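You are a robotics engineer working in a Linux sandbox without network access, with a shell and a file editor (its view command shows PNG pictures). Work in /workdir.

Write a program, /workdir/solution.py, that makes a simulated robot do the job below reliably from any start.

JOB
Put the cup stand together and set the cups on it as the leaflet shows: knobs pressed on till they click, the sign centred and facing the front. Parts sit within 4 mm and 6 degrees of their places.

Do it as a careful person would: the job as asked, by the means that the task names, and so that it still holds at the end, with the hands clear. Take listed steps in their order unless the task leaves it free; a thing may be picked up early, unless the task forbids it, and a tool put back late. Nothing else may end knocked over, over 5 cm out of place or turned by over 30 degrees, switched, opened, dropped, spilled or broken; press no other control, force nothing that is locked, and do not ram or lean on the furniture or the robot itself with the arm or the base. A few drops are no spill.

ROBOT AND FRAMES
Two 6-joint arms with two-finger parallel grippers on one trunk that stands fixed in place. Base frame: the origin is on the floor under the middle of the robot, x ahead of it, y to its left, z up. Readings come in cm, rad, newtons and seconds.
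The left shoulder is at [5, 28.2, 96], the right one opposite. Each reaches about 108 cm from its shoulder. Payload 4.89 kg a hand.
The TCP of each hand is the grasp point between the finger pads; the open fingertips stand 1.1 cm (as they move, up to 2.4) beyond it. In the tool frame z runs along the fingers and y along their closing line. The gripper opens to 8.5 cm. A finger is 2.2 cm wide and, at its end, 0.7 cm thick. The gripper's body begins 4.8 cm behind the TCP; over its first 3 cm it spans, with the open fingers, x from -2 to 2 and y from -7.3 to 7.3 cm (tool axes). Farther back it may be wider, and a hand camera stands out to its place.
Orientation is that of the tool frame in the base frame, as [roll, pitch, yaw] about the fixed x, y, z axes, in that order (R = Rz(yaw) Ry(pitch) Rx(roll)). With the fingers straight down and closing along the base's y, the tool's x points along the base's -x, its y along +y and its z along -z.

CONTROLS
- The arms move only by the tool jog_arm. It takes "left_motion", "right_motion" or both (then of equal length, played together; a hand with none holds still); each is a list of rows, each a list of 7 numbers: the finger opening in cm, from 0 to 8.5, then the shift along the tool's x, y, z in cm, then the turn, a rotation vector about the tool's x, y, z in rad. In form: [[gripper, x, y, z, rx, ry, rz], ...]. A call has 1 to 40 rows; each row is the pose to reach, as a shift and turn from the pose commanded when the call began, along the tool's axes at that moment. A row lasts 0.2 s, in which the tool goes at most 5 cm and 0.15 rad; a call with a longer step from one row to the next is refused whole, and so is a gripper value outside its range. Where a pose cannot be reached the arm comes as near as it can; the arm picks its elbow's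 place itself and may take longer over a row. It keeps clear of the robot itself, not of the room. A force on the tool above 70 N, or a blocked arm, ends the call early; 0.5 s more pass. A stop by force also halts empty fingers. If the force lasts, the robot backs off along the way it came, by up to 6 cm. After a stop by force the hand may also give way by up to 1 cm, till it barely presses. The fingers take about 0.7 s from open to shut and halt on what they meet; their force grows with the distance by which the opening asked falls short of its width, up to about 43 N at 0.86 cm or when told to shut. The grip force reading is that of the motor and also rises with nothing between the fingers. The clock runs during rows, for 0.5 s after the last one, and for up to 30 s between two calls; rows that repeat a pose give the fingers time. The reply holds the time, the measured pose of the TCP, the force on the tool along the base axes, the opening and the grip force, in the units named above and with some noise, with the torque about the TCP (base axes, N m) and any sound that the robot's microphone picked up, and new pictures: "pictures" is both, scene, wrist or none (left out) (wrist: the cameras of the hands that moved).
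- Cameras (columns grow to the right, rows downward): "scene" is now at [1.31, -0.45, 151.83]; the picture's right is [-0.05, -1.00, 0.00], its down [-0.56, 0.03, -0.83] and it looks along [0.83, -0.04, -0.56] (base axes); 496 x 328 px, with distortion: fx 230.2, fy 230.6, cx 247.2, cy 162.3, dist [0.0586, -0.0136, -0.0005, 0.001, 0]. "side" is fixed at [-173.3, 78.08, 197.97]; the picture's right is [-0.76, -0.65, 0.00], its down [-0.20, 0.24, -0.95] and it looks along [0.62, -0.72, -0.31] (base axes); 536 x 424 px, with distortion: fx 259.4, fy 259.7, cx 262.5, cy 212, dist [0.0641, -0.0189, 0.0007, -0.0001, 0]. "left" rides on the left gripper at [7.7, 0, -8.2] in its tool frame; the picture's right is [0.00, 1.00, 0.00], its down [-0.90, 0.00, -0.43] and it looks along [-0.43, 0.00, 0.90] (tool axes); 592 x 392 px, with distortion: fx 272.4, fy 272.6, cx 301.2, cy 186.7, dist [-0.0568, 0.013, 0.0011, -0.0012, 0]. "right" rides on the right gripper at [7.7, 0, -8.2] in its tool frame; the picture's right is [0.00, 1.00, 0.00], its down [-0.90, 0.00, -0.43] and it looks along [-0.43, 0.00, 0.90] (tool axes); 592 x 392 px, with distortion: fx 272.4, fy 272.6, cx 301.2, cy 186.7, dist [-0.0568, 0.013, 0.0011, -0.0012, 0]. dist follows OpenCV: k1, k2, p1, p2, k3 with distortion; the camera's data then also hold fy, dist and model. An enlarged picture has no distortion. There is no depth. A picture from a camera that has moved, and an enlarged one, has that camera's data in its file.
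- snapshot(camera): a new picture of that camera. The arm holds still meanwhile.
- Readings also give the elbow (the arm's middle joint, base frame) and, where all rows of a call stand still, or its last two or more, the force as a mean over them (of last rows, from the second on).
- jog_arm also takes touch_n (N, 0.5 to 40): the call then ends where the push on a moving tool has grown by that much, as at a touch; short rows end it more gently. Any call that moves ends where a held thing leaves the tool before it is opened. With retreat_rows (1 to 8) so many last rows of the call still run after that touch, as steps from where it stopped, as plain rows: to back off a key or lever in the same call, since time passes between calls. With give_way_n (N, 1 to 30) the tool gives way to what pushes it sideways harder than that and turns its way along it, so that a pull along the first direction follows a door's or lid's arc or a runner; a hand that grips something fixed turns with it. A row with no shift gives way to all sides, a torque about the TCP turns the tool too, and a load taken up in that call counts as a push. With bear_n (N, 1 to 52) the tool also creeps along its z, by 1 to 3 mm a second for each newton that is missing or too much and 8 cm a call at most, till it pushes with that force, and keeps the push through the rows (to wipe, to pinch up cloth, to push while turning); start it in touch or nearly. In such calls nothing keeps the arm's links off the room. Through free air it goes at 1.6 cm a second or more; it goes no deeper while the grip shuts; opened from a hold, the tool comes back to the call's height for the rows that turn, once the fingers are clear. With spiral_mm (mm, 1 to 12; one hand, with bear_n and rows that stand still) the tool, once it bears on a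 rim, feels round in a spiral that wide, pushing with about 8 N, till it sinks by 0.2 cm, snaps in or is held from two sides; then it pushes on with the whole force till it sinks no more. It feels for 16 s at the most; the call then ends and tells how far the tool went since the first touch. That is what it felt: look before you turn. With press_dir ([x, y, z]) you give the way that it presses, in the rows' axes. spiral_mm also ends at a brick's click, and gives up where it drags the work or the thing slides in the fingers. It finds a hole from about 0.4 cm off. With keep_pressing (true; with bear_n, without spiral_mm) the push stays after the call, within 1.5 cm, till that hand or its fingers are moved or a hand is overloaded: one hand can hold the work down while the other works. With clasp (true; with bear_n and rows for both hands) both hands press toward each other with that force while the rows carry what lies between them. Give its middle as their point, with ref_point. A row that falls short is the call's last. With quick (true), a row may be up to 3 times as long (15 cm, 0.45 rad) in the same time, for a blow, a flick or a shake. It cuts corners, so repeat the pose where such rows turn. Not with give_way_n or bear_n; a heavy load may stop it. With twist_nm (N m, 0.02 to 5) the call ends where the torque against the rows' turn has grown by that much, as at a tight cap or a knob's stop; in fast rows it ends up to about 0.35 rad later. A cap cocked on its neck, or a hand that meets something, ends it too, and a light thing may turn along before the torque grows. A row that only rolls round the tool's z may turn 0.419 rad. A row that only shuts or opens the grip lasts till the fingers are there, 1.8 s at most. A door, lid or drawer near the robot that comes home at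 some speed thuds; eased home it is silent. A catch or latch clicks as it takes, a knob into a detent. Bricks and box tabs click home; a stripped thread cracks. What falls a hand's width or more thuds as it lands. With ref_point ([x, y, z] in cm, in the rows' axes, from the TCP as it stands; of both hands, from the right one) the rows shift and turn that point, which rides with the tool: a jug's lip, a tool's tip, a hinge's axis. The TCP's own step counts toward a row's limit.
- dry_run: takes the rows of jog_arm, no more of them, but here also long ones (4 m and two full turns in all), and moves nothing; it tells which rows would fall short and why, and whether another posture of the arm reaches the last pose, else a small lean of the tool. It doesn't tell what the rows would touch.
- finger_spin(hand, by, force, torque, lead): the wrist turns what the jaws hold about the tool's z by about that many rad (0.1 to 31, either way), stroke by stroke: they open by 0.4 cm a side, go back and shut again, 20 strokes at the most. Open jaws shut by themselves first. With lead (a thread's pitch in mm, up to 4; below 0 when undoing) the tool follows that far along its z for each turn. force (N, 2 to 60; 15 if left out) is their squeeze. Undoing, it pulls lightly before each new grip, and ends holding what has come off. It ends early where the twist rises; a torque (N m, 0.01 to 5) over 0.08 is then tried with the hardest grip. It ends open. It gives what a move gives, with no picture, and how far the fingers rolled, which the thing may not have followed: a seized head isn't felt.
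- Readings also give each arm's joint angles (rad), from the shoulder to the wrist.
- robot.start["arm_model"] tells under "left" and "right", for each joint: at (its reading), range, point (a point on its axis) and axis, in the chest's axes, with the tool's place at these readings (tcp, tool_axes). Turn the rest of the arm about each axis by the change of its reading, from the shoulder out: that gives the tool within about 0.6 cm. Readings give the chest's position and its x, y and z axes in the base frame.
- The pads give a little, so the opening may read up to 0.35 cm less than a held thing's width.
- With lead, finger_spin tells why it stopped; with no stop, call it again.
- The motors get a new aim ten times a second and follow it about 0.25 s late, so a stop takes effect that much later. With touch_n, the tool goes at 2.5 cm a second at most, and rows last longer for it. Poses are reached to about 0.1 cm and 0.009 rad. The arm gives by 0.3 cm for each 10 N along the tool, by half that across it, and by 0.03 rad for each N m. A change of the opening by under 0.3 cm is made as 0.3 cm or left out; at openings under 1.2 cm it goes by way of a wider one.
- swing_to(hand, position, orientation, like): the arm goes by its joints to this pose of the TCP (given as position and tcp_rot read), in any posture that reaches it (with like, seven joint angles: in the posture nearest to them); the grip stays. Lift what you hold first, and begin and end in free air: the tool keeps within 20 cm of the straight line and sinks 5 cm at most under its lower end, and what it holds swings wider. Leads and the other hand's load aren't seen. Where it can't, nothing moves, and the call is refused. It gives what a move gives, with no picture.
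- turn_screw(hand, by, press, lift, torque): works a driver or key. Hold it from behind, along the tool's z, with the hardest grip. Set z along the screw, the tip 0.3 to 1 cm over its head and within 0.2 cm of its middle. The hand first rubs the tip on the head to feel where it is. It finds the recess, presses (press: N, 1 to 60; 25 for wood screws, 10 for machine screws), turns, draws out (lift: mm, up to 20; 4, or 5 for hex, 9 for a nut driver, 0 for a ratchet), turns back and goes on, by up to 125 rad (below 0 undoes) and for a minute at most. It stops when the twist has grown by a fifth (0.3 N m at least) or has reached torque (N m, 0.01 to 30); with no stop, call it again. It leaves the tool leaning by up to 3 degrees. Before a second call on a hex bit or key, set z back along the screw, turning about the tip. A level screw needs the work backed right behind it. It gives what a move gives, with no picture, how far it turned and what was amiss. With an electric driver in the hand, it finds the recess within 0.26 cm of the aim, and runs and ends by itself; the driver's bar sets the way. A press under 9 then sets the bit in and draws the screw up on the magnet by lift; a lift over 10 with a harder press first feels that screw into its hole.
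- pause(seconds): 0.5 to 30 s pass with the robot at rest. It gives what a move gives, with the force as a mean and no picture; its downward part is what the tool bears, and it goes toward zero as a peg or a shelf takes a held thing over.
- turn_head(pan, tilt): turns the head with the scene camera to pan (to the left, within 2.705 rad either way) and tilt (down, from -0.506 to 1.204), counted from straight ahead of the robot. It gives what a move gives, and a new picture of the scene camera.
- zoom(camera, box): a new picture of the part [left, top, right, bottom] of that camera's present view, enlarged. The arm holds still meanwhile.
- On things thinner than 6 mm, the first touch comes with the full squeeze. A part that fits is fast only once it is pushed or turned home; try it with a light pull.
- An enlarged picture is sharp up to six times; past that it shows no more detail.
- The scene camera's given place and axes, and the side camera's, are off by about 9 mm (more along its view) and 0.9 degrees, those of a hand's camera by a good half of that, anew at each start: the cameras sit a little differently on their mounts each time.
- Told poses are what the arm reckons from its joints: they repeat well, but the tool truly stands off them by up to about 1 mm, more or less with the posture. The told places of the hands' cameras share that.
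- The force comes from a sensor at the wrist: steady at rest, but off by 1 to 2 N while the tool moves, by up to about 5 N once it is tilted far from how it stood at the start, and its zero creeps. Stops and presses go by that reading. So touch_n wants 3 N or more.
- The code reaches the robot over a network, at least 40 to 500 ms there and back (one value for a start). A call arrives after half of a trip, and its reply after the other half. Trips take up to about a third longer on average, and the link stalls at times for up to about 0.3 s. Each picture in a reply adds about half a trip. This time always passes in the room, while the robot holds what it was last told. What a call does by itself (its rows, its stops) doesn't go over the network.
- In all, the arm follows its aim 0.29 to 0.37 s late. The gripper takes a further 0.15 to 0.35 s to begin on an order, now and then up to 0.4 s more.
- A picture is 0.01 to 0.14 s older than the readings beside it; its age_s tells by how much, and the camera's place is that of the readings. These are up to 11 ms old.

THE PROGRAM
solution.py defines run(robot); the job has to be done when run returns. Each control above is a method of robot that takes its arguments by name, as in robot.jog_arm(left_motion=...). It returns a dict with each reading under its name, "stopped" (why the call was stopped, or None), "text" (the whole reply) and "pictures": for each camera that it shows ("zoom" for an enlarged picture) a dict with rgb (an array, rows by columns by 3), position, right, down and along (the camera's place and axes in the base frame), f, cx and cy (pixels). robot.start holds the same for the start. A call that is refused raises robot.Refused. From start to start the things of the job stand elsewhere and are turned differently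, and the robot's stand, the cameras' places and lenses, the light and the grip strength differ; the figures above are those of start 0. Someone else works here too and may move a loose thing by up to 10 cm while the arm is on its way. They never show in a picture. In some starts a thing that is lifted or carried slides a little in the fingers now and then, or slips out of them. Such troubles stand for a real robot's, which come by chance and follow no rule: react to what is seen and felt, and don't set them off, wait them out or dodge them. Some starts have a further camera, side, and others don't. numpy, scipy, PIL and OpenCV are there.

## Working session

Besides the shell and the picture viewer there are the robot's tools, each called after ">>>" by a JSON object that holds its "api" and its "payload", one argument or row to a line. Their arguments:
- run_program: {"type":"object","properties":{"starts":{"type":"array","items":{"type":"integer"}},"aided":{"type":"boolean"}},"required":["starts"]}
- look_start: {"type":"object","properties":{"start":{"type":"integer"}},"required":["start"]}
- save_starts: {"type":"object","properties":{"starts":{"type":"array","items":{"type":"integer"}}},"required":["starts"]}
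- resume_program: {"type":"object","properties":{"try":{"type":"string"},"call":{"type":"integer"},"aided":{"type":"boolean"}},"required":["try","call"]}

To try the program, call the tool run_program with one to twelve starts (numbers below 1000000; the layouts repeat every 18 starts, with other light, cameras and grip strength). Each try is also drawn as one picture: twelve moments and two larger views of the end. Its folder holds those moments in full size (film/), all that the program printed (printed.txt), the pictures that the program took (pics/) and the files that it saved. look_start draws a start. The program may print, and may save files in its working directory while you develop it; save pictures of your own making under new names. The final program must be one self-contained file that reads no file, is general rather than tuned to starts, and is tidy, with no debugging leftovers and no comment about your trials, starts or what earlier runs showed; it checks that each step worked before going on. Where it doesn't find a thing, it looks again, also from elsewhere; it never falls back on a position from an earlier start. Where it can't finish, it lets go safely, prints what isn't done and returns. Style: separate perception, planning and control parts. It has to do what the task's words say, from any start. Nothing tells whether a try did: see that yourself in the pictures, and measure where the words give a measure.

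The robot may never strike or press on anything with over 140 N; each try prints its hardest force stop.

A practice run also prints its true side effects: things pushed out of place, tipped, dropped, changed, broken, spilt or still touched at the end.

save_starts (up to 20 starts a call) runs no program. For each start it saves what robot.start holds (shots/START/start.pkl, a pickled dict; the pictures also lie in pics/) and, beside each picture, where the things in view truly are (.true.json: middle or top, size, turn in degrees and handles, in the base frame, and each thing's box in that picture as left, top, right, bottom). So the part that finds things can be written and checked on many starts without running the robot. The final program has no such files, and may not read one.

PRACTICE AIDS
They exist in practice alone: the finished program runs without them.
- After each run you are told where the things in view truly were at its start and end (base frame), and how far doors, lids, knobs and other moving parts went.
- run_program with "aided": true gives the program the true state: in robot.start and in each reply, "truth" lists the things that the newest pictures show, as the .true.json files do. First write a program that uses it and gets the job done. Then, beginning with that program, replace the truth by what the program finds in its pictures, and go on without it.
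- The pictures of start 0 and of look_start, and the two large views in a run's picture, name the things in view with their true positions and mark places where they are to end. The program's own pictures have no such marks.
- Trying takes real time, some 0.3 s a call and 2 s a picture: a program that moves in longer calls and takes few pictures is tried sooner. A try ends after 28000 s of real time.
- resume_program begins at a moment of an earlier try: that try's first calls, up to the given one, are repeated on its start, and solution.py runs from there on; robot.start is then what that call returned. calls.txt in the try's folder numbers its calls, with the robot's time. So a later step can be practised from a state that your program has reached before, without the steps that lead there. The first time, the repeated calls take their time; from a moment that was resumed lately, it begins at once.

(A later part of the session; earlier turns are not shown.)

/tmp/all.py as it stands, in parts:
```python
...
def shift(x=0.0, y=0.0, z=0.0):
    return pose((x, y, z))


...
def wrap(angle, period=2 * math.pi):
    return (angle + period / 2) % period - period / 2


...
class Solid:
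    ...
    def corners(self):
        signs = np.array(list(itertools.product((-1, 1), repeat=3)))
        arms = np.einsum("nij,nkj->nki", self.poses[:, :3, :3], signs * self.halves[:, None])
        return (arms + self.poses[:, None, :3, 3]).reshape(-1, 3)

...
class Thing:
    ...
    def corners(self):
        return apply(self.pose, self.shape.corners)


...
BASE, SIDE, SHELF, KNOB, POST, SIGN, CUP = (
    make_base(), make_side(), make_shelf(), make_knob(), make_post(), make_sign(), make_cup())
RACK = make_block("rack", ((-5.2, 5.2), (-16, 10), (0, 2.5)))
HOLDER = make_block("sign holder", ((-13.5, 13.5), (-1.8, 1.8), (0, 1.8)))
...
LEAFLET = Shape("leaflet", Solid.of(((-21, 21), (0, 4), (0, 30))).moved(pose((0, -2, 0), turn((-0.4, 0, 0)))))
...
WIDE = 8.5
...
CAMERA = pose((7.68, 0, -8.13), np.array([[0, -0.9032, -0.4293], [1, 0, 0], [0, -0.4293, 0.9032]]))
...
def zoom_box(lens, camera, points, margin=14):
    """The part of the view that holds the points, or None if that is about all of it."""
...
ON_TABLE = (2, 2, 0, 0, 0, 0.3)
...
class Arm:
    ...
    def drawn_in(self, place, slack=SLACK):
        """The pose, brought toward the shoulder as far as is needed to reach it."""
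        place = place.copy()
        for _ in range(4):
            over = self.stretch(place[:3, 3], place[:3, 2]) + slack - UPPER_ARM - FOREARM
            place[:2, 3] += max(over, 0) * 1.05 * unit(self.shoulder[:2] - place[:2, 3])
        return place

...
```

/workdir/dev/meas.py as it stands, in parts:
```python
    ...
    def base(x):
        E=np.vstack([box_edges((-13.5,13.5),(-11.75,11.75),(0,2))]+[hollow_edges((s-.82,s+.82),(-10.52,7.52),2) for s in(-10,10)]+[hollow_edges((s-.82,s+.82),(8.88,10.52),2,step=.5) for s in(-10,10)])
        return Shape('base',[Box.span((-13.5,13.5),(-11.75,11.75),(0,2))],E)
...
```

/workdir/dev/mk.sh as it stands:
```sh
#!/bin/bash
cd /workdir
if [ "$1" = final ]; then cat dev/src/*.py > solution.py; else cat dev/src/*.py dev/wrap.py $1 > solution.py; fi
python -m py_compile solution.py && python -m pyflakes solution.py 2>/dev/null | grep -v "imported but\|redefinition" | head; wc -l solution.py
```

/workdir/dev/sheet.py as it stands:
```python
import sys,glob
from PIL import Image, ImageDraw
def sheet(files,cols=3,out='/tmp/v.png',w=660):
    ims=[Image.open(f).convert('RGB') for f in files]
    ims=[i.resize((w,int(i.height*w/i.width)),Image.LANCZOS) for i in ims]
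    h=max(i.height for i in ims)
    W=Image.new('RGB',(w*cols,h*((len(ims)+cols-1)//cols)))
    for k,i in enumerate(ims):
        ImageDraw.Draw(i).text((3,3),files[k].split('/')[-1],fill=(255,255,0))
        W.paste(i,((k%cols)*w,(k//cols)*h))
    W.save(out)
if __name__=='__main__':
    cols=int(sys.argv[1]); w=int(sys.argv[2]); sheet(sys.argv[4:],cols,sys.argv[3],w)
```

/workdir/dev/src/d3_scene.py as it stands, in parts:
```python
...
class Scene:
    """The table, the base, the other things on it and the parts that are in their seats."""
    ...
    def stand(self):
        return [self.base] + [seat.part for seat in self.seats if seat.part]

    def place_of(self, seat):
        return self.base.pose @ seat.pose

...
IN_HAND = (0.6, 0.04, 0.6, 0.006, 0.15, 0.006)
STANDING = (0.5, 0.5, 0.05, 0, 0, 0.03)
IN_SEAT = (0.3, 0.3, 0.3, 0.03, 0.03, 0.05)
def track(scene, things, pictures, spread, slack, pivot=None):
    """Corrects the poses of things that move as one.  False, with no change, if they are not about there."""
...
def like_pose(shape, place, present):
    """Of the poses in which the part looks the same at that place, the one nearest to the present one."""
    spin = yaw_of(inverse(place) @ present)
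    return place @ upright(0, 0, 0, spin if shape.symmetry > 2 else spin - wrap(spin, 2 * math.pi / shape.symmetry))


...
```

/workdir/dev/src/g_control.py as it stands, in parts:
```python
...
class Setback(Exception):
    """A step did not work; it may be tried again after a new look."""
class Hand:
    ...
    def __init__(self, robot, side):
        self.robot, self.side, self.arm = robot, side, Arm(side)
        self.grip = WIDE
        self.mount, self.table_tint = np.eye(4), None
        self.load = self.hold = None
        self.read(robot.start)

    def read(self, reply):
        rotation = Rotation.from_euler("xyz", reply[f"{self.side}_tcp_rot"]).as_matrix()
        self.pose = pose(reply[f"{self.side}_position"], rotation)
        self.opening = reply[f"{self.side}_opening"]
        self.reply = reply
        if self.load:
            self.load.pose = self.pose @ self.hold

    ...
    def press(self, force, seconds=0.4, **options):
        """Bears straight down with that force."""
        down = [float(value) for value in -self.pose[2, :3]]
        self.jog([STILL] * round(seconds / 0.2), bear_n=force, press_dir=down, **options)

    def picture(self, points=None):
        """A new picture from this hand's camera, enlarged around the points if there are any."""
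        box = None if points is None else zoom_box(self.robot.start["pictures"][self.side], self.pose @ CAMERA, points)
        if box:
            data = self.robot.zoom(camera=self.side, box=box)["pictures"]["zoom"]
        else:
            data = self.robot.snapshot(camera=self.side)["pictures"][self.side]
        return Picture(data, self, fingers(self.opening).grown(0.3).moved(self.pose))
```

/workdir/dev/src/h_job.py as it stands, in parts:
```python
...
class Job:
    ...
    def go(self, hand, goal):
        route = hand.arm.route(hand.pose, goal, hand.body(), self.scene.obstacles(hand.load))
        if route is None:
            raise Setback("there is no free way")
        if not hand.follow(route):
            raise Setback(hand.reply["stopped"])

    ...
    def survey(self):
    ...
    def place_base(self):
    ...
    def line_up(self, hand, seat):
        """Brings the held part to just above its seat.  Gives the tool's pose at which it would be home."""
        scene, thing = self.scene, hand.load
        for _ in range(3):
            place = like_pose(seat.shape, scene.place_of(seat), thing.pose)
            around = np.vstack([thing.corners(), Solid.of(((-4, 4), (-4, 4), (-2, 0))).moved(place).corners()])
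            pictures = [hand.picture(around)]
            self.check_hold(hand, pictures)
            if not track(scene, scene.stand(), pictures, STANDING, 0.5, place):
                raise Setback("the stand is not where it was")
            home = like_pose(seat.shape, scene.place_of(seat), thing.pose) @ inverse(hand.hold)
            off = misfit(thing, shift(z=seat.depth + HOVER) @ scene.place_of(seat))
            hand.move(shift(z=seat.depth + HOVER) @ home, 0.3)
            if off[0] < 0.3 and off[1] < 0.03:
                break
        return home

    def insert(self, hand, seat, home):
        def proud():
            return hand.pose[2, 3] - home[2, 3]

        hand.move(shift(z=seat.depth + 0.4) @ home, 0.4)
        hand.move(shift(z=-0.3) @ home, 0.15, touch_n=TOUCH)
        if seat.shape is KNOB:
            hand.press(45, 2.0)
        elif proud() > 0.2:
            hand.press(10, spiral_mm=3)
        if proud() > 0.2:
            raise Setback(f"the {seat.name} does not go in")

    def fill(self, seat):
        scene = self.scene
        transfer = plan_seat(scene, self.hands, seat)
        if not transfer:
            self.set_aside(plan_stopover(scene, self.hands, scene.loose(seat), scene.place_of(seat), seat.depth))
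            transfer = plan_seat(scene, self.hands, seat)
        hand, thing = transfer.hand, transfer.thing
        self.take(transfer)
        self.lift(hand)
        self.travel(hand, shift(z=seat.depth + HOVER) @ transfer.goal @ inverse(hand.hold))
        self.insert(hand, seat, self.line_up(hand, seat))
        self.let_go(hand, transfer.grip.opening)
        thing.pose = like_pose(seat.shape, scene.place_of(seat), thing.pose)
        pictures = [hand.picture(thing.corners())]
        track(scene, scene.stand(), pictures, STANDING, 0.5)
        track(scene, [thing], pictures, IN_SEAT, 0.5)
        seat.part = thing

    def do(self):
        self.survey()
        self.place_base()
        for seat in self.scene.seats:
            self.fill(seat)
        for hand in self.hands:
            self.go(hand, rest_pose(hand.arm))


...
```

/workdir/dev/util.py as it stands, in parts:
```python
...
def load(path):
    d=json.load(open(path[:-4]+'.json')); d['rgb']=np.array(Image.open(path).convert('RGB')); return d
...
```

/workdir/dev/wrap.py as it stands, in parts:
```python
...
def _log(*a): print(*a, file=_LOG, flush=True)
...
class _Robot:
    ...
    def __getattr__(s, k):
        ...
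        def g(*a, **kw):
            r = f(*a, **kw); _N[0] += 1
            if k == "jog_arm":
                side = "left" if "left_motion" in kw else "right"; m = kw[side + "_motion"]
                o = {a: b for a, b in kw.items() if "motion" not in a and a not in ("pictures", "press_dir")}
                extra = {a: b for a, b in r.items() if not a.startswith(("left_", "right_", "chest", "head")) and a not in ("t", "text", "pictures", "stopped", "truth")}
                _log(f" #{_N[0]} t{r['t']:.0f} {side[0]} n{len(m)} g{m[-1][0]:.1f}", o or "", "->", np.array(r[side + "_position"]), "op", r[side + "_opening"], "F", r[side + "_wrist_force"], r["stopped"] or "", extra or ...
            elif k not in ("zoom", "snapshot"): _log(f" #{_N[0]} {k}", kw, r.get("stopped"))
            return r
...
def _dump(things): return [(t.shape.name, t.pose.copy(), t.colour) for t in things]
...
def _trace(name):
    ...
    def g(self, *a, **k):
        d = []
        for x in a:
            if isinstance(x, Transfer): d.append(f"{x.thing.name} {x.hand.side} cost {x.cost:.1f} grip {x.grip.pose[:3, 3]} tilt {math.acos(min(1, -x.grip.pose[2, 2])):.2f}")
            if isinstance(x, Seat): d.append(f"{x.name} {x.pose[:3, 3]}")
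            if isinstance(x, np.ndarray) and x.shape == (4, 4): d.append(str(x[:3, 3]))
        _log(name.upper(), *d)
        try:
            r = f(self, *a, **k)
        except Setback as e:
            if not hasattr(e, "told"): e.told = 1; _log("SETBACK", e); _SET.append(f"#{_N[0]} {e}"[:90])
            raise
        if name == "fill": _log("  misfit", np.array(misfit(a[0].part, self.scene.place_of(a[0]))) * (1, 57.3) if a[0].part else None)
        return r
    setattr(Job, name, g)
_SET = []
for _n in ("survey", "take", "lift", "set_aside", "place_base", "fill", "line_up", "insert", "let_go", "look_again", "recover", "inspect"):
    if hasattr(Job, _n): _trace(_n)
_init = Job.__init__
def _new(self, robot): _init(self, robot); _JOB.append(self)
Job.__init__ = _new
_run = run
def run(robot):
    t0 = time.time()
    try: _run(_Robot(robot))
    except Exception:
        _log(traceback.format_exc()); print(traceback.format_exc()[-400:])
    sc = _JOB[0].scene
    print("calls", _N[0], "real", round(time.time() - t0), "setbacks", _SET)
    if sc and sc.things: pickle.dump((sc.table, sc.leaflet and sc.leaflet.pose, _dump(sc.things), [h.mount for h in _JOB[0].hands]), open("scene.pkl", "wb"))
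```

View /tmp/s.png

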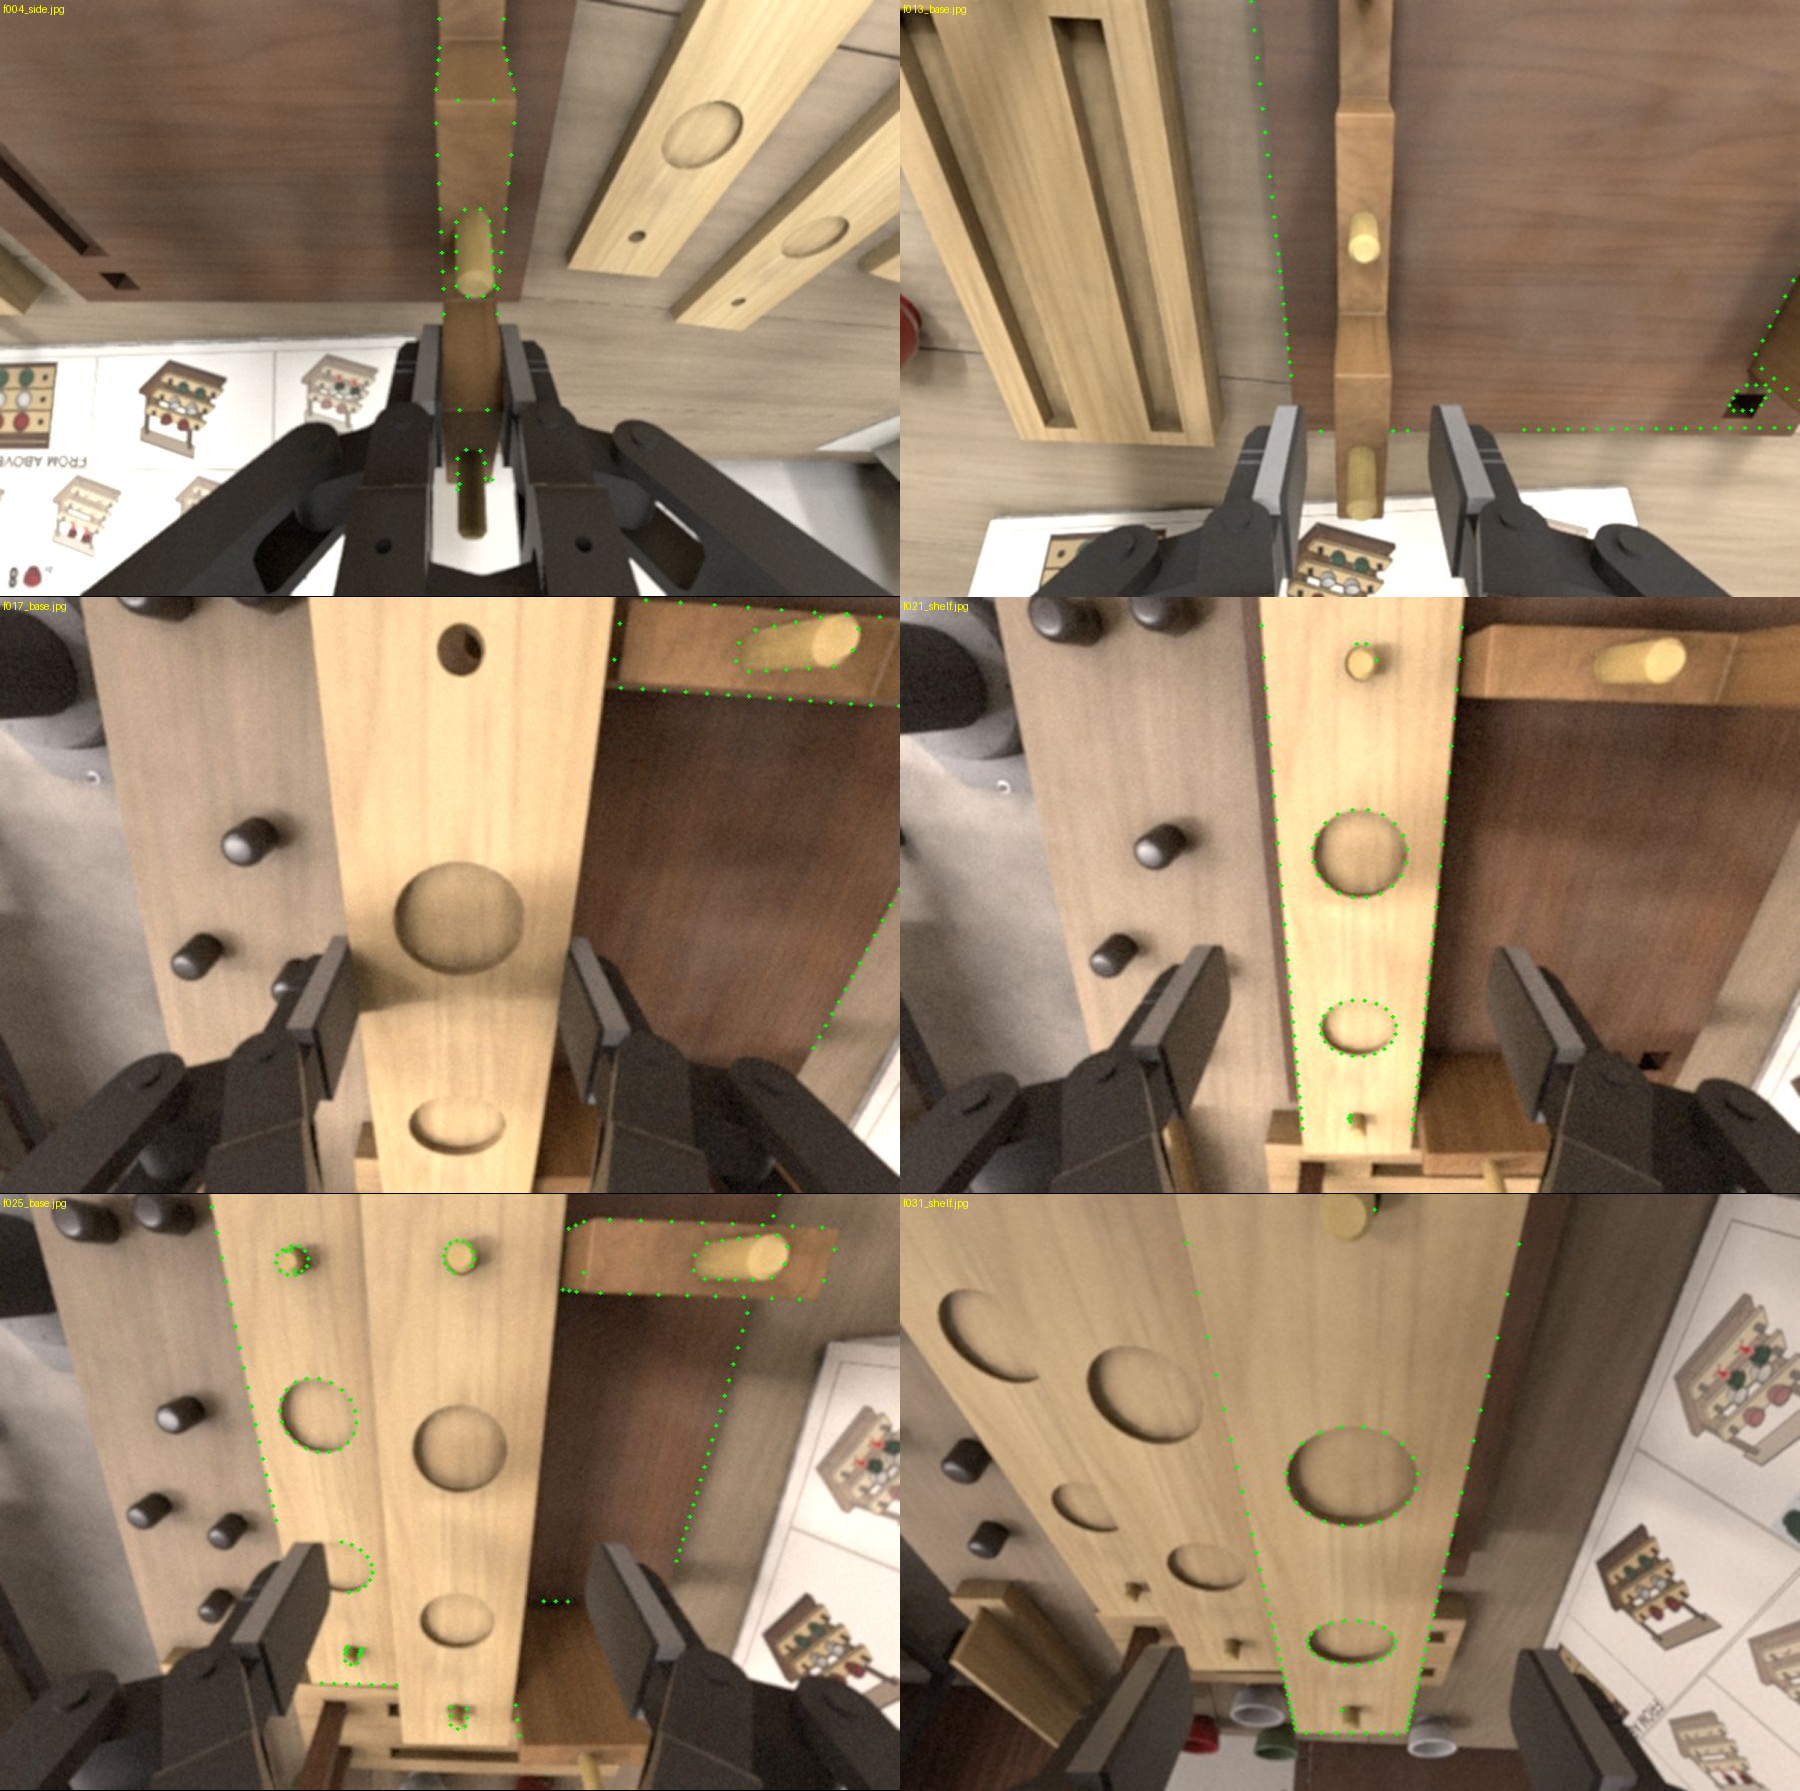

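```bash
cd /workdir && python - <<'EOF'
p='/workdir/dev/src/d3_scene.py'; s=open(p).read()
s=s.replace('STANDING = (0.5, 0.5, 0.05, 0, 0, 0.03)','SETTLED = (0.15, 0.15, 0, 0, 0, 0.006)')
open(p,'w').write(s)
p='/workdir/dev/src/g_control.py'; s=open(p).read()
s=s.replace('''        self.grip = WIDE
''','''        self.lens = robot.start["pictures"][side]
        self.grip = WIDE
''')
s=s.replace('zoom_box(self.robot.start["pictures"][self.side], self.pose @ CAMERA, points)','zoom_box(self.lens, self.pose @ CAMERA, points)')
open(p,'w').write(s)
p='/workdir/dev/src/h_job.py'; s=open(p).read()
s=s.replace('''pictures, STANDING, 0.5, place):''','''pictures, SETTLED, 0.4, place):''')
a=s.index('        if seat.shape is KNOB:\n            hand.press'); b=s.index('    def fill')
s=s[:a]+'''        if proud() > max(seat.depth - 0.25, 0.4):
            hand.press(10, spiral_mm=3)
        if seat.shape is KNOB:
            hand.press(45, 2.0)
        elif proud() > 0.15:
            hand.press(12, 1.0)
        if proud() > 0.25:
            raise Setback(f"the {seat.name} does not go in")

'''+s[b:]
a=s.index('        thing.pose = like_pose(seat.shape, scene.place_of(seat), thing.pose)\n        pictures'); b=s.index('    def do')
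s=s[:a]+'''        thing.pose, seat.part = like_pose(seat.shape, scene.place_of(seat), thing.pose), thing
        self.go(hand, hand.arm.drawn_in(shift(z=7) @ hand.pose))
        pictures = [hand.picture(np.vstack([thing.corners(), scene.base.corners()]))]
        track(scene, scene.stand(), pictures, ON_TABLE, 1.0)
        nominal = thing.pose
        track(scene, [thing], [hand.picture(thing.corners())], IN_SEAT, 0.5)
        if seat.shape not in (POST, SIGN):
            thing.pose = nominal

'''+s[b:]
s=s.replace('''        self.survey()
        self.place_base()
        for seat in self.scene.seats:
            self.fill(seat)
''','''        if not self.scene:
            self.survey()
            self.place_base()
        for seat in self.scene.seats:
            if not seat.part:
                self.fill(seat)
''')
open(p,'w').write(s)
p='/workdir/dev/wrap.py'; s=open(p).read()
s=s.replace('''"pictures", "stopped", "truth")}''','''"pictures", "stopped", "truth") and "joints allow" not in a}''')
s=s.replace('''r["stopped"] or "", extra or "")''','''(r["stopped"] or "").split("; the commanded")[0].replace("the force on the tool changed by as much as was asked", "TOUCH"), extra or "")''')
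s=s.replace('''        if name == "fill": _log(''','''        if name in ("fill", "place_base"): _save(self)
        if name == "fill": _log(''')
s=s.replace('''_SET = []
''','''_SET = []
def _save(job):
    sc = job.scene
    pickle.dump(dict(table=sc.table, height=sc.height, centre=sc.centre, leaflet=sc.leaflet and sc.leaflet.pose, things=_dump(sc.things),
                     parts=[sc.things.index(s.part) if s.part else None for s in sc.seats], base=sc.things.index(sc.base),
                     hands=[(h.mount, h.table_tint, h.lens, h.grip) for h in job.hands], n=_N[0]), open(f"state_{_N[0]}.pkl", "wb"))
def _restore(job, path):
    D = pickle.load(open(path, "rb")); sc = job.scene = Scene(D["height"]); sc.table = D["table"]; sc.centre = D["centre"]
    names = {s.name: s for s in (BASE, SIDE, SHELF, KNOB, POST, SIGN, CUP, RACK, HOLDER)}
    sc.leaflet = Thing(LEAFLET, D["leaflet"]); sc.things = [Thing(names[n], P, c) for n, P, c in D["things"]]; sc.base = sc.things[D["base"]]
    for s, k in zip(sc.seats, D["parts"]): s.part = None if k is None else sc.things[k]
    for h, (m, t, l, g) in zip(job.hands, D["hands"]): h.mount, h.table_tint, h.lens, h.grip = m, t, l, g
    _N[0] = D["n"]
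_RESUME = None
''')
s=s.replace('''def _new(self, robot): _init(self, robot); _JOB.append(self)''','''def _new(self, robot):
    if _RESUME: robot.start = dict(robot.start, pictures={"left": None, "right": None})
    _init(self, robot); _JOB.append(self)
    if _RESUME: _restore(self, _RESUME)''')
open(p,'w').write(s)
EOF
dev/mk.sh
```

```text
1701 solution.py
```

>>> {"api": "run_program", "payload": {
  "starts": [0]
}}

```text
start 0: the program ran to its end; ended at 522 s after 268 calls; force stops 0; side effects: stand post0 is still touched; picture: runs/012_start0/film.png
truly, at the start (base frame, cm): cup stand base middle [84.8, -2.9, 74.0], turned -96.0 degrees; stepped side middle [87.8, -22.4, 80.6], turned -86.0 degrees; sign post middle [74.8, -23.3, 83.0], turned -86.0 degrees; stepped side middle [88.2, -28.0, 80.6], turned -86.0 degrees; sign post middle [75.3, -28.9, 83.0], turned -86.0 degrees; stand shelf middle [77.2, 17.2, 73.6], turned -1.0 degrees; green sipping cup middle [72.4, -36.8, 74.6], turned -6.0 degrees; green sipping cup middle [84.0, -46.9, 74.6], turned -179.0 degrees; stand shelf middle [81.9, 27.3, 73.6], turned -4.0 degrees; white sipping cup middle [82.4, -36.5, 74.6], turned -169.0 degrees; white sipping cup middle [100.6, -43.1, 74.6], turned -2.0 degrees; stand shelf middle [75.7, 37.9, 73.6], turned -10.0 degrees; red sipping cup middle [92.7, -36.1, 74.6], turned -179.0 degrees; red sipping cup middle [75.5, -45.8, 74.6], turned 163.0 degrees; cup sign middle [64.4, -35.0, 76.3], turned -85.0 degrees; black knob middle [63.3, 6.9, 74.0], turned -104.0 degrees
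truly, at the end (base frame, cm): cup stand base middle [82.7, -2.9, 74.0], turned -82.0 degrees; stepped side middle [79.9, 6.9, 80.3], turned -83.0 degrees; sign post middle [93.6, -11.5, 82.9], turned -83.0 degrees; stepped side middle [82.5, -12.9, 80.3], turned -83.0 degrees; sign post middle [91.0, 8.3, 82.9], turned -83.0 degrees; stand shelf middle [87.1, -2.3, 84.8], turned -82.0 degrees; green sipping cup middle [84.0, -46.9, 74.6], turned -179.0 degrees; stand shelf middle [81.2, -3.0, 81.3], turned -82.0 degrees; white sipping cup middle [82.4, -36.5, 74.6], turned -169.0 degrees; white sipping cup middle [100.6, -43.1, 74.6], turned -2.0 degrees; stand shelf middle [75.2, -3.8, 77.8], turned -83.0 degrees; red sipping cup middle [92.7, -36.1, 74.6], turned -179.0 degrees; cup sign middle [64.4, -35.0, 76.3], turned -85.0 degrees; black knob middle [88.5, -12.1, 86.4], turned -127.0 degrees; black knob middle [79.9, 6.9, 82.9], turned -72.0 degrees; black knob middle [76.6, -13.7, 79.4], turned -71.0 degrees
Not done: the post does not go in
calls 268 real 504 setbacks ['#268 the post does not go in']
```

```bash
cd /workdir && grep -n "FILL\|misfit\|BAD\|spiral" runs/012_start0/dev.log | cut -c1-200; awk '/FILL knob/{n++} n==1' runs/012_start0/dev.log | cut -c1-250;  awk '/FILL post/{n++} n>=1' runs/012_start0/dev.log | cut -c1-250; grep "bear_n': 45" runs/012_start0/dev.log; ls runs/012_start0/state*
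```

```text
32:FILL side [-10.   -1.5   1.2]
50: #52 t127 r n2 g0.0 {'bear_n': 10, 'spiral_mm': 3} -> [83.6   7.43 83.18] op 1.6 F [-0.6, -1.8, 2.8] stopped in row 2 (right hand): it sank and bears again, or is held from two sides {'the right to
57:  misfit [0. 0.]
58:FILL side [10.  -1.5  1.2]
82:  misfit [0. 0.]
83:FILL shelf [ 0.  -7.5  4.2]
107:  misfit [0. 0.]
108:FILL shelf [ 0.  -1.5  7.7]
131:  misfit [0. 0.]
132:FILL shelf [ 0.   4.5 11.2]
155:  misfit [0. 0.]
156:FILL knob [-10.    4.5  12.4]
180:  misfit [0. 0.]
181:FILL knob [10.   4.5 12.4]
209:  misfit [0. 0.]
210:FILL knob [-10.   -1.5   8.9]
238:  misfit [0. 0.]
239:FILL knob [10.  -1.5  8.9]
267:  misfit [0. 0.]
268:FILL knob [-10.   -7.5   5.4]
295:  misfit [0. 0.]
296:FILL knob [10.  -7.5  5.4]
323:  misfit [0.   0.03]
324:FILL post [-10.    9.7   0.5]
346:  f072_post #254 sup 0.22 n 41 d [-0.   -0.   -0.    0.17 -0.44  0.36] BAD
347:  misfit [0. 0.]
348:FILL post [10.   9.7  0.5]
FILL knob [-10.    4.5  12.4]
TAKE knob left cost 3.8 grip [-0.22  0.    2.78] tilt 0.15
 #124 t266 l n20 g3.5  -> [65.99 -1.9  80.27] op 3.52 F [0.4, -0.3, 0.6]  
  f028_knob #125 sup 0.98 n 24 d [ 0.06  0.04  0.    0.    0.   -2.99] OK
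 #126 t267 l n2 g3.5  -> [66.   -1.86 78.79] op 3.52 F [0.5, -0.1, 0.7]  
 #127 t269 l n7 g3.5 {'touch_n': 5.0} -> [66.02 -1.81 75.72] op 3.52 F [0.2, 0.1, 1.0]  
 #128 t271 l n1 g0.0  -> [66.01 -1.81 75.72] op 1.79 F [0.1, -0.2, 1.4]  
LIFT
 #129 t273 l n6 g0.0  -> [65.99 -1.8  78.75] op 1.79 F [-0.2, 0.0, 0.2]  
 #130 t276 l n14 g0.0  -> [85.6   7.65 90.53] op 1.79 F [-0.2, 0.0, 1.4]  
LINE_UP knob [-10.    4.5  12.4]
  f029_knob #131 sup 1.00 n 8 d [-0.09  0.02  0.16 -0.04 -1.11  0.  ] OK
  f030_base #131 sup 0.72 n 76 d [-0.11 -0.03  0.    0.    0.    0.12] OK
 #132 t278 l n3 g0.0  -> [85.42  7.62 90.63] op 1.79 F [0.1, -0.1, 0.5]  
INSERT knob [-10.    4.5  12.4] [85.39  7.63 88.31]
 #133 t280 l n3 g0.0  -> [85.38  7.62 89.72] op 1.79 F [-0.3, -0.1, 0.7]  
 #134 t282 l n12 g0.0 {'touch_n': 5.0} -> [85.5   7.64 88.93] op 1.79 F [1.5, -0.2, 1.7] stopped in row 9 (left hand): TOUCH {'stopped in row 9 (left hand)': "the force on the tool changed by as much as was asked; the commanded pose now lies on the r
 #135 t285 l n10 g0.0 {'bear_n': 45} -> [85.52  7.56 87.93] op 1.79 F [-2.3, 2.9, 45.3]  {'heard': 'snap'}
LET_GO
 #136 t287 l n1 g3.5  -> [85.52  7.58 87.95] op 3.47 F [0.1, 0.0, 1.2]  
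 #137 t289 l n5 g3.5  -> [85.42  7.58 89.75] op 3.47 F [0.1, 0.2, 0.3]  
 #138 t291 l n5 g3.5  -> [85.41  7.58 96.72] op 3.47 F [0.2, -0.1, 0.3]  
  f031_base #139 sup 0.72 n 338 d [-0.06  0.06  0.    0.    0.   -0.04] OK
  f032_knob #140 sup 1.00 n 16 d [ 0.07 -0.02 -0.1  -0.09 -0.04  0.  ] OK
  misfit [0. 0.]
FILL post [-10.    9.7   0.5]
TAKE post right cost 4.1 grip [-0.    0.34 17.99] tilt 0.60
 #239 t468 r n14 g3.3  -> [ 74.87 -28.82  96.02] op 3.23 F [1.8, -1.6, 1.1]  
  f068_post #240 sup 0.97 n 63 d [ 0.04 -0.09  0.    0.    0.   -1.72] OK
 #241 t469 r n2 g3.3  -> [ 74.86 -28.9   94.48] op 3.23 F [1.3, -1.8, 1.0]  
 #242 t471 r n7 g3.3 {'touch_n': 5.0} -> [ 74.82 -28.92  91.44] op 3.23 F [1.7, -1.6, 1.5]  
 #243 t473 r n1 g0.0  -> [ 74.82 -28.92  91.44] op 1.6 F [1.8, -1.6, 1.6]  
LIFT
 #244 t475 r n7 g0.0  -> [ 74.8  -28.92  94.9 ] op 1.6 F [1.8, -1.9, -0.1]  
 #245 t483 r n34 g0.0  -> [90.64  8.29 94.37] op 1.6 F [1.3, -1.8, 0.9]  
LINE_UP post [-10.    9.7   0.5]
  f069_post #246 sup 0.90 n 30 d [ 0.1  -0.01 -0.02 -0.1  -0.69  0.06] OK
  f070_base #246 sup 0.93 n 61 d [ 0.03 -0.02 -0.    0.    0.   -0.07] OK
 #247 t485 r n2 g0.0  -> [90.74  8.39 94.29] op 1.6 F [1.3, -1.5, 0.6]  
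INSERT post [-10.    9.7   0.5] [90.71  8.35 91.51]
 #248 t486 r n3 g0.0  -> [90.72  8.27 93.37] op 1.6 F [1.7, -1.9, 0.9]  
 #249 t490 r n15 g0.0 {'touch_n': 5.0} -> [90.65  8.38 91.59] op 1.6 F [1.6, -2.1, 1.7] stopped in row 15 (right hand): TOUCH {'stopped in row 15 (right hand)': "the force on the tool changed by as much as was asked; the commanded pose now lies on th
LET_GO
 #250 t492 r n1 g3.3  -> [90.65  8.39 91.59] op 3.28 F [1.6, -1.8, 1.1]  
 #251 t493 r n5 g3.3  -> [90.66  8.38 96.07] op 3.28 F [1.7, -1.8, 0.6]  
 #252 t495 r n3 g3.3  -> [ 90.7    8.4  103.03] op 3.28 F [1.3, -1.3, 0.8]  
  f071_base #253 sup 1.00 n 41 d [ 0.19 -0.19  0.    0.    0.   -0.1 ] OK
  f072_post #254 sup 0.22 n 41 d [-0.   -0.   -0.    0.17 -0.44  0.36] BAD
  misfit [0. 0.]
FILL post [10.   9.7  0.5]
TAKE post right cost 1.6 grip [-0.    0.18 17.07] tilt 0.30
 #255 t499 r n14 g3.3  -> [ 74.81 -23.39  95.05] op 3.28 F [0.7, -0.7, 0.5]  
  f073_post #256 sup 0.98 n 63 d [ 0.04 -0.07  0.    0.    0.   -1.17] OK
 #257 t500 r n2 g3.3  -> [ 74.57 -23.37  93.53] op 3.28 F [0.7, -0.1, 0.8]  
 #258 t502 r n6 g3.3 {'touch_n': 5.0} -> [ 74.54 -23.3   90.58] op 3.28 F [0.5, -1.2, 0.5]  
 #259 t504 r n1 g0.0  -> [ 74.54 -23.32  90.57] op 1.6 F [0.5, -1.5, 0.3]  
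LIFT
 #260 t506 r n7 g0.0  -> [ 74.57 -23.31  94.11] op 1.6 F [1.0, -1.2, -0.5]  
 #261 t512 r n24 g0.0  -> [ 93.08 -11.66  93.33] op 1.6 F [0.7, -1.3, 0.0]  
LINE_UP post [10.   9.7  0.5]
  f074_post #262 sup 1.00 n 25 d [-0.05  0.   -0.24 -0.01 -0.48  0.  ] OK
  f075_base #262 sup 0.89 n 71 d [ 0.25 -0.25  0.    0.    0.    0.46] OK
 #263 t513 r n2 g0.0  -> [ 93.42 -11.42  93.19] op 1.6 F [0.6, -0.7, 0.2]  
  f076_post #264 sup 0.98 n 25 d [ 0.01  0.02 -0.15 -0.07  0.1   0.03] OK
  f077_base #264 sup 0.78 n 87 d [-0.03  0.02  0.    0.    0.    0.58] OK
 #265 t515 r n2 g0.0  -> [ 93.43 -11.51  92.93] op 1.6 F [0.7, -1.0, -0.1]  
INSERT post [10.   9.7  0.5] [ 93.43 -11.49  90.17]
 #266 t516 r n3 g0.0  -> [ 93.43 -11.5   92.06] op 1.6 F [0.5, -0.3, 0.3]  
 #267 t520 r n15 g0.0 {'touch_n': 5.0} -> [ 93.42 -11.53  90.47] op 1.6 F [1.0, -2.4, 1.0] stopped in row 14 (right hand): TOUCH {'stopped in row 14 (right hand)': "the force on the tool changed by as much as was asked; the commanded pose now lies on
 #268 t522 r n5 g0.0 {'bear_n': 12} -> [ 93.43 -11.49  90.47] op 1.6 F [-0.4, -3.1, 12.1]  
SETBACK the post does not go in
 #135 t285 l n10 g0.0 {'bear_n': 45} -> [85.52  7.56 87.93] op 1.79 F [-2.3, 2.9, 45.3]  {'heard': 'snap'}
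 #155 t321 r n10 g0.0 {'bear_n': 45} -> [ 88.14 -12.26  87.91] op 1.79 F [-1.9, -0.5, 45.6]  {'heard': 'snap'}
 #175 t358 l n10 g0.0 {'bear_n': 45} -> [79.82  6.83 84.31] op 1.76 F [-8.5, 3.4, 45.2]  {'heard': 'snap'}
 #195 t393 r n10 g0.0 {'bear_n': 45} -> [ 82.57 -12.93  84.3 ] op 1.76 F [-9.0, -4.1, 46.1]  {'heard': 'snap'}
 #214 t425 r n10 g0.0 {'bear_n': 45} -> [73.97  6.12 80.77] op 1.79 F [-9.4, -5.1, 45.4]  {'heard': 'snap'}
 #233 t457 r n10 g0.0 {'bear_n': 45} -> [ 76.62 -13.7   80.78] op 1.76 F [-10.1, -3.8, 43.6]  {'heard': 'snap'}
runs/012_start0/state_107.pkl
runs/012_start0/state_123.pkl
runs/012_start0/state_140.pkl
runs/012_start0/state_160.pkl
runs/012_start0/state_180.pkl
runs/012_start0/state_200.pkl
runs/012_start0/state_219.pkl
runs/012_start0/state_238.pkl
runs/012_start0/state_254.pkl
runs/012_start0/state_39.pkl
runs/012_start0/state_57.pkl
runs/012_start0/state_74.pkl
runs/012_start0/state_91.pkl
```

```bash
cd /workdir/runs/012_start0 && python ../../dev/sheet.py 2 900 /tmp/s.png f030* f031* f069* f071* f072* f076*; awk '/FILL knob/{n++} n==3' dev.log | cut -c1-200; grep "_base\|_knob\|_side\|_shelf" dev.log | cut -c1-90
```

```text
FILL knob [-10.   -1.5   8.9]
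TAKE knob left cost 3.3 grip [0.   0.   2.64] tilt 0.00
 #161 t332 r n13 g3.5  -> [ 49.96 -41.9  114.04] op 3.47 F [0.6, -0.1, 0.0]  
 #162 t336 l n16 g3.5  -> [62.99 -8.48 79.92] op 3.47 F [-0.3, 0.1, 0.7]  
  f040_knob #163 sup 0.98 n 24 d [0.05 0.03 0.   0.   0.   4.76] OK
 #164 t338 l n2 g3.5  -> [63.17 -8.45 78.7 ] op 3.47 F [0.0, -0.1, 0.4]  
 #165 t340 l n7 g3.5 {'touch_n': 5.0} -> [63.12 -8.47 75.65] op 3.47 F [-0.3, 0.2, 0.2]  
 #166 t342 l n1 g0.0  -> [63.12 -8.47 75.64] op 1.76 F [-0.2, 0.2, 0.5]  
LIFT
 #167 t344 l n6 g0.0  -> [63.06 -8.45 78.61] op 1.76 F [-0.2, 0.3, -0.1]  
 #168 t347 l n13 g0.0  -> [79.8   6.89 86.87] op 1.76 F [-0.5, 0.0, 0.7]  
LINE_UP knob [-10.   -1.5   8.9]
  f041_knob #169 sup 1.00 n 9 d [-0.09  0.02  0.22 -0.05 -2.41 -0.  ] OK
  f042_base #169 sup 0.80 n 73 d [-0.02  0.1   0.    0.    0.    0.34] OK
 #170 t349 l n6 g0.0  -> [79.65  6.9  87.02] op 1.76 F [-0.2, 0.2, -0.1]  
  f043_knob #171 sup 1.00 n 9 d [-0.    0.02 -0.01 -0.05  0.19 -0.  ] OK
  f044_base #171 sup 0.82 n 69 d [-0.01 -0.02  0.    0.    0.    0.15] OK
 #172 t351 l n1 g0.0  -> [79.66  6.91 87.02] op 1.76 F [0.4, -0.1, 0.3]  
INSERT knob [-10.   -1.5   8.9] [79.66  6.9  84.74]
 #173 t352 l n3 g0.0  -> [79.63  6.92 86.16] op 1.76 F [0.0, -0.4, -0.1]  
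 #174 t355 l n12 g0.0 {'touch_n': 5.0} -> [79.76  6.89 85.23] op 1.76 F [-0.4, -0.4, -0.1] stopped in row 10 (left hand): TOUCH {'stopped in row 10 (left hand)': "the force on the tool changed by as m
 #175 t358 l n10 g0.0 {'bear_n': 45} -> [79.82  6.83 84.31] op 1.76 F [-8.5, 3.4, 45.2]  {'heard': 'snap'}
LET_GO
 #176 t360 l n1 g3.5  -> [79.85  6.84 84.33] op 3.55 F [-0.4, 0.1, -0.1]  
 #177 t362 l n5 g3.5  -> [79.76  6.93 86.31] op 3.55 F [0.1, 0.3, -0.7]  
 #178 t363 l n5 g3.5  -> [79.77  6.92 93.35] op 3.55 F [0.0, 0.1, -0.7]  
  f045_base #179 sup 0.71 n 426 d [ 0.02  0.07  0.    0.    0.   -0.19] OK
  f046_knob #180 sup 0.93 n 14 d [ 0.05 -0.03 -0.1   0.01 -0.01  0.  ] OK
  misfit [0. 0.]
  f001_base #32 sup 0.95 n 95 d [-0.1   0.   -0.    0.    0.    0.19] OK
  f002_base #39 sup 0.96 n 92 d [-0.12  0.04  0.    0.    0.   -0.49] OK
  f003_side #42 sup 0.86 n 76 d [ 0.04 -0.06  0.    0.    0.   -0.16] OK
  f004_side #48 sup 0.79 n 50 d [-0.03  0.    0.05 -0.13 -0.18  0.02] OK
  f005_base #48 sup 1.00 n 83 d [ 0.04 -0.08  0.    0.    0.   -0.1 ] OK
  f006_base #56 sup 0.93 n 168 d [-0.08  0.04  0.    0.    0.    0.04] OK
  f007_side #57 sup 0.95 n 67 d [-0.02  0.04 -0.05  0.25  0.13  0.03] OK
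  f008_side #59 sup 0.84 n 85 d [ 0.01 -0.01  0.    0.    0.   -0.28] OK
  f009_side #65 sup 0.95 n 49 d [ 0.11  0.02  0.01  0.02 -0.74 -0.02] OK
  f010_base #65 sup 0.96 n 73 d [ 0.07 -0.02  0.    0.    0.    0.04] OK
  f011_base #73 sup 0.92 n 262 d [-0.01 -0.02  0.    0.    0.   -0.19] OK
  f012_side #74 sup 0.94 n 86 d [-0.02  0.08 -0.05  0.37  0.07 -0.03] OK
  f013_shelf #77 sup 1.00 n 100 d [0.04 0.05 0.   0.   0.   0.  ] OK
  f014_shelf #83 sup 0.99 n 56 d [ 0.11  0.07 -0.03 -0.13  0.38  0.22] OK
  f015_base #83 sup 0.73 n 57 d [-0.06  0.01  0.    0.    0.    0.07] OK
  f016_base #90 sup 0.80 n 339 d [0.02 0.02 0.   0.   0.   0.22] OK
  f017_shelf #91 sup 1.00 n 97 d [-0.08 -0.01  0.22 -0.07  0.34 -0.  ] OK
  f018_shelf #93 sup 1.00 n 100 d [ 0.   -0.04  0.    0.    0.    0.08] OK
  f019_shelf #99 sup 0.82 n 55 d [ 0.    0.07 -0.02 -0.16  0.64  0.15] OK
  f020_base #99 sup 0.73 n 103 d [ 0.01 -0.01  0.    0.    0.    0.03] OK
  f021_base #106 sup 0.74 n 377 d [-0.01 -0.01  0.    0.    0.   -0.09] OK
  f022_shelf #107 sup 1.00 n 95 d [-0.05 -0.    0.15  0.22  0.33  0.02] OK
  f023_shelf #109 sup 0.98 n 105 d [-0.01 -0.01  0.    0.    0.    0.03] OK
  f024_shelf #115 sup 0.90 n 88 d [ 0.04  0.04  0.01 -0.07  0.25  0.09] OK
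  f025_base #115 sup 0.88 n 85 d [ 0.05 -0.05  0.    0.    0.   -0.06] OK
  f026_base #122 sup 0.89 n 290 d [-0.04  0.03  0.    0.    0.   -0.04] OK
  f027_shelf #123 sup 1.00 n 87 d [-0.01 -0.02  0.08 -0.33  0.23  0.06] OK
  f028_knob #125 sup 0.98 n 24 d [ 0.06  0.04  0.    0.    0.   -2.99] OK
  f029_knob #131 sup 1.00 n 8 d [-0.09  0.02  0.16 -0.04 -1.11  0.  ] OK
  f030_base #131 sup 0.72 n 76 d [-0.11 -0.03  0.    0.    0.    0.12] OK
  f031_base #139 sup 0.72 n 338 d [-0.06  0.06  0.    0.    0.   -0.04] OK
  f032_knob #140 sup 1.00 n 16 d [ 0.07 -0.02 -0.1  -0.09 -0.04  0.  ] OK
  f033_knob #143 sup 1.00 n 24 d [-0.02 -0.05  0.    0.    0.    0.39] OK
  f034_knob #149 sup 1.00 n 9 d [-0.02  0.02  0.12 -0.04 -2.01  0.  ] OK
  f035_base #149 sup 0.94 n 78 d [-0.1  -0.09  0.    0.    0.   -0.22] OK
  f036_knob #151 sup 1.00 n 9 d [ 0.03  0.01  0.02 -0.03 -0.03 -0.  ] OK
  f037_base #151 sup 0.88 n 76 d [-0.06 -0.02  0.    0.    0.   -0.16] OK
  f038_base #159 sup 0.70 n 348 d [-0.   -0.02  0.    0.    0.    0.05] OK
  f039_knob #160 sup 1.00 n 16 d [ 0.07  0.01 -0.04  0.14 -0.   -0.06] OK
  f040_knob #163 sup 0.98 n 24 d [0.05 0.03 0.   0.   0.   4.76] OK
  f041_knob #169 sup 1.00 n 9 d [-0.09  0.02  0.22 -0.05 -2.41 -0.  ] OK
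  f042_base #169 sup 0.80 n 73 d [-0.02  0.1   0.    0.    0.    0.34] OK
  f043_knob #171 sup 1.00 n 9 d [-0.    0.02 -0.01 -0.05  0.19 -0.  ] OK
  f044_base #171 sup 0.82 n 69 d [-0.01 -0.02  0.    0.    0.    0.15] OK
  f045_base #179 sup 0.71 n 426 d [ 0.02  0.07  0.    0.    0.   -0.19] OK
  f046_knob #180 sup 0.93 n 14 d [ 0.05 -0.03 -0.1   0.01 -0.01  0.  ] OK
  f047_knob #183 sup 1.00 n 24 d [-0.02 -0.07  0.    0.    0.   -2.51] OK
  f048_knob #189 sup 1.00 n 8 d [ 0.03  0.02  0.13 -0.04 -1.94 -0.  ] OK
  f049_base #189 sup 0.93 n 79 d [-0.07 -0.08  0.    0.    0.   -0.14] OK
  f050_knob #191 sup 1.00 n 8 d [ 0.02  0.    0.03 -0.01 -0.01 -0.  ] OK
  f051_base #191 sup 0.95 n 74 d [-0.02 -0.03  0.    0.    0.   -0.03] OK
  f052_base #199 sup 0.75 n 446 d [-0.05 -0.01  0.    0.    0.    0.02] OK
  f053_knob #200 sup 1.00 n 15 d [ 0.05 -0.01 -0.07 -0.07 -0.02 -0.13] OK
  f054_knob #202 sup 1.00 n 24 d [-0.03 -0.06  0.    0.    0.   -3.57] OK
  f055_knob #208 sup 1.00 n 8 d [ 0.04  0.01  0.18 -0.03 -1.98 -0.  ] OK
  f056_base #208 sup 0.96 n 64 d [-0.02 -0.01  0.    0.    0.    0.13] OK
  f057_knob #210 sup 1.00 n 8 d [-0.01  0.   -0.02 -0.01 -0.   -0.  ] OK
  f058_base #210 sup 0.96 n 62 d [ 0.   -0.02 -0.    0.    0.    0.03] OK
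  f059_base #218 sup 0.82 n 369 d [ 0.    0.01 -0.    0.    0.   -0.12] OK
  f060_knob #219 sup 1.00 n 14 d [ 0.06  0.02 -0.08  0.21 -0.01  0.06] OK
  f061_knob #221 sup 1.00 n 24 d [ 0.01 -0.06  0.    0.    0.    1.13] OK
  f062_knob #227 sup 1.00 n 8 d [-0.01  0.01  0.12 -0.03 -2.02 -0.  ] OK
  f063_base #227 sup 0.97 n 63 d [ 0.01 -0.01  0.    0.    0.   -0.04] OK
  f064_knob #229 sup 1.00 n 8 d [ 0.05  0.01  0.01 -0.03 -0.22 -0.  ] OK
  f065_base #229 sup 1.00 n 59 d [-0.01  0.01 -0.    0.    0.   -0.01] OK
  f066_base #237 sup 0.89 n 373 d [-0.01  0.01  0.    0.    0.    0.02] OK
  f067_knob #238 sup 1.00 n 14 d [ 0.08 -0.01 -0.07  0.16  0.01 -0.01] OK
  f070_base #246 sup 0.93 n 61 d [ 0.03 -0.02 -0.    0.    0.   -0.07] OK
  f071_base #253 sup 1.00 n 41 d [ 0.19 -0.19  0.    0.    0.   -0.1 ] OK
  f075_base #262 sup 0.89 n 71 d [ 0.25 -0.25  0.    0.    0.    0.46] OK
  f077_base #264 sup 0.78 n 87 d [-0.03  0.02  0.    0.    0.    0.58] OK
```

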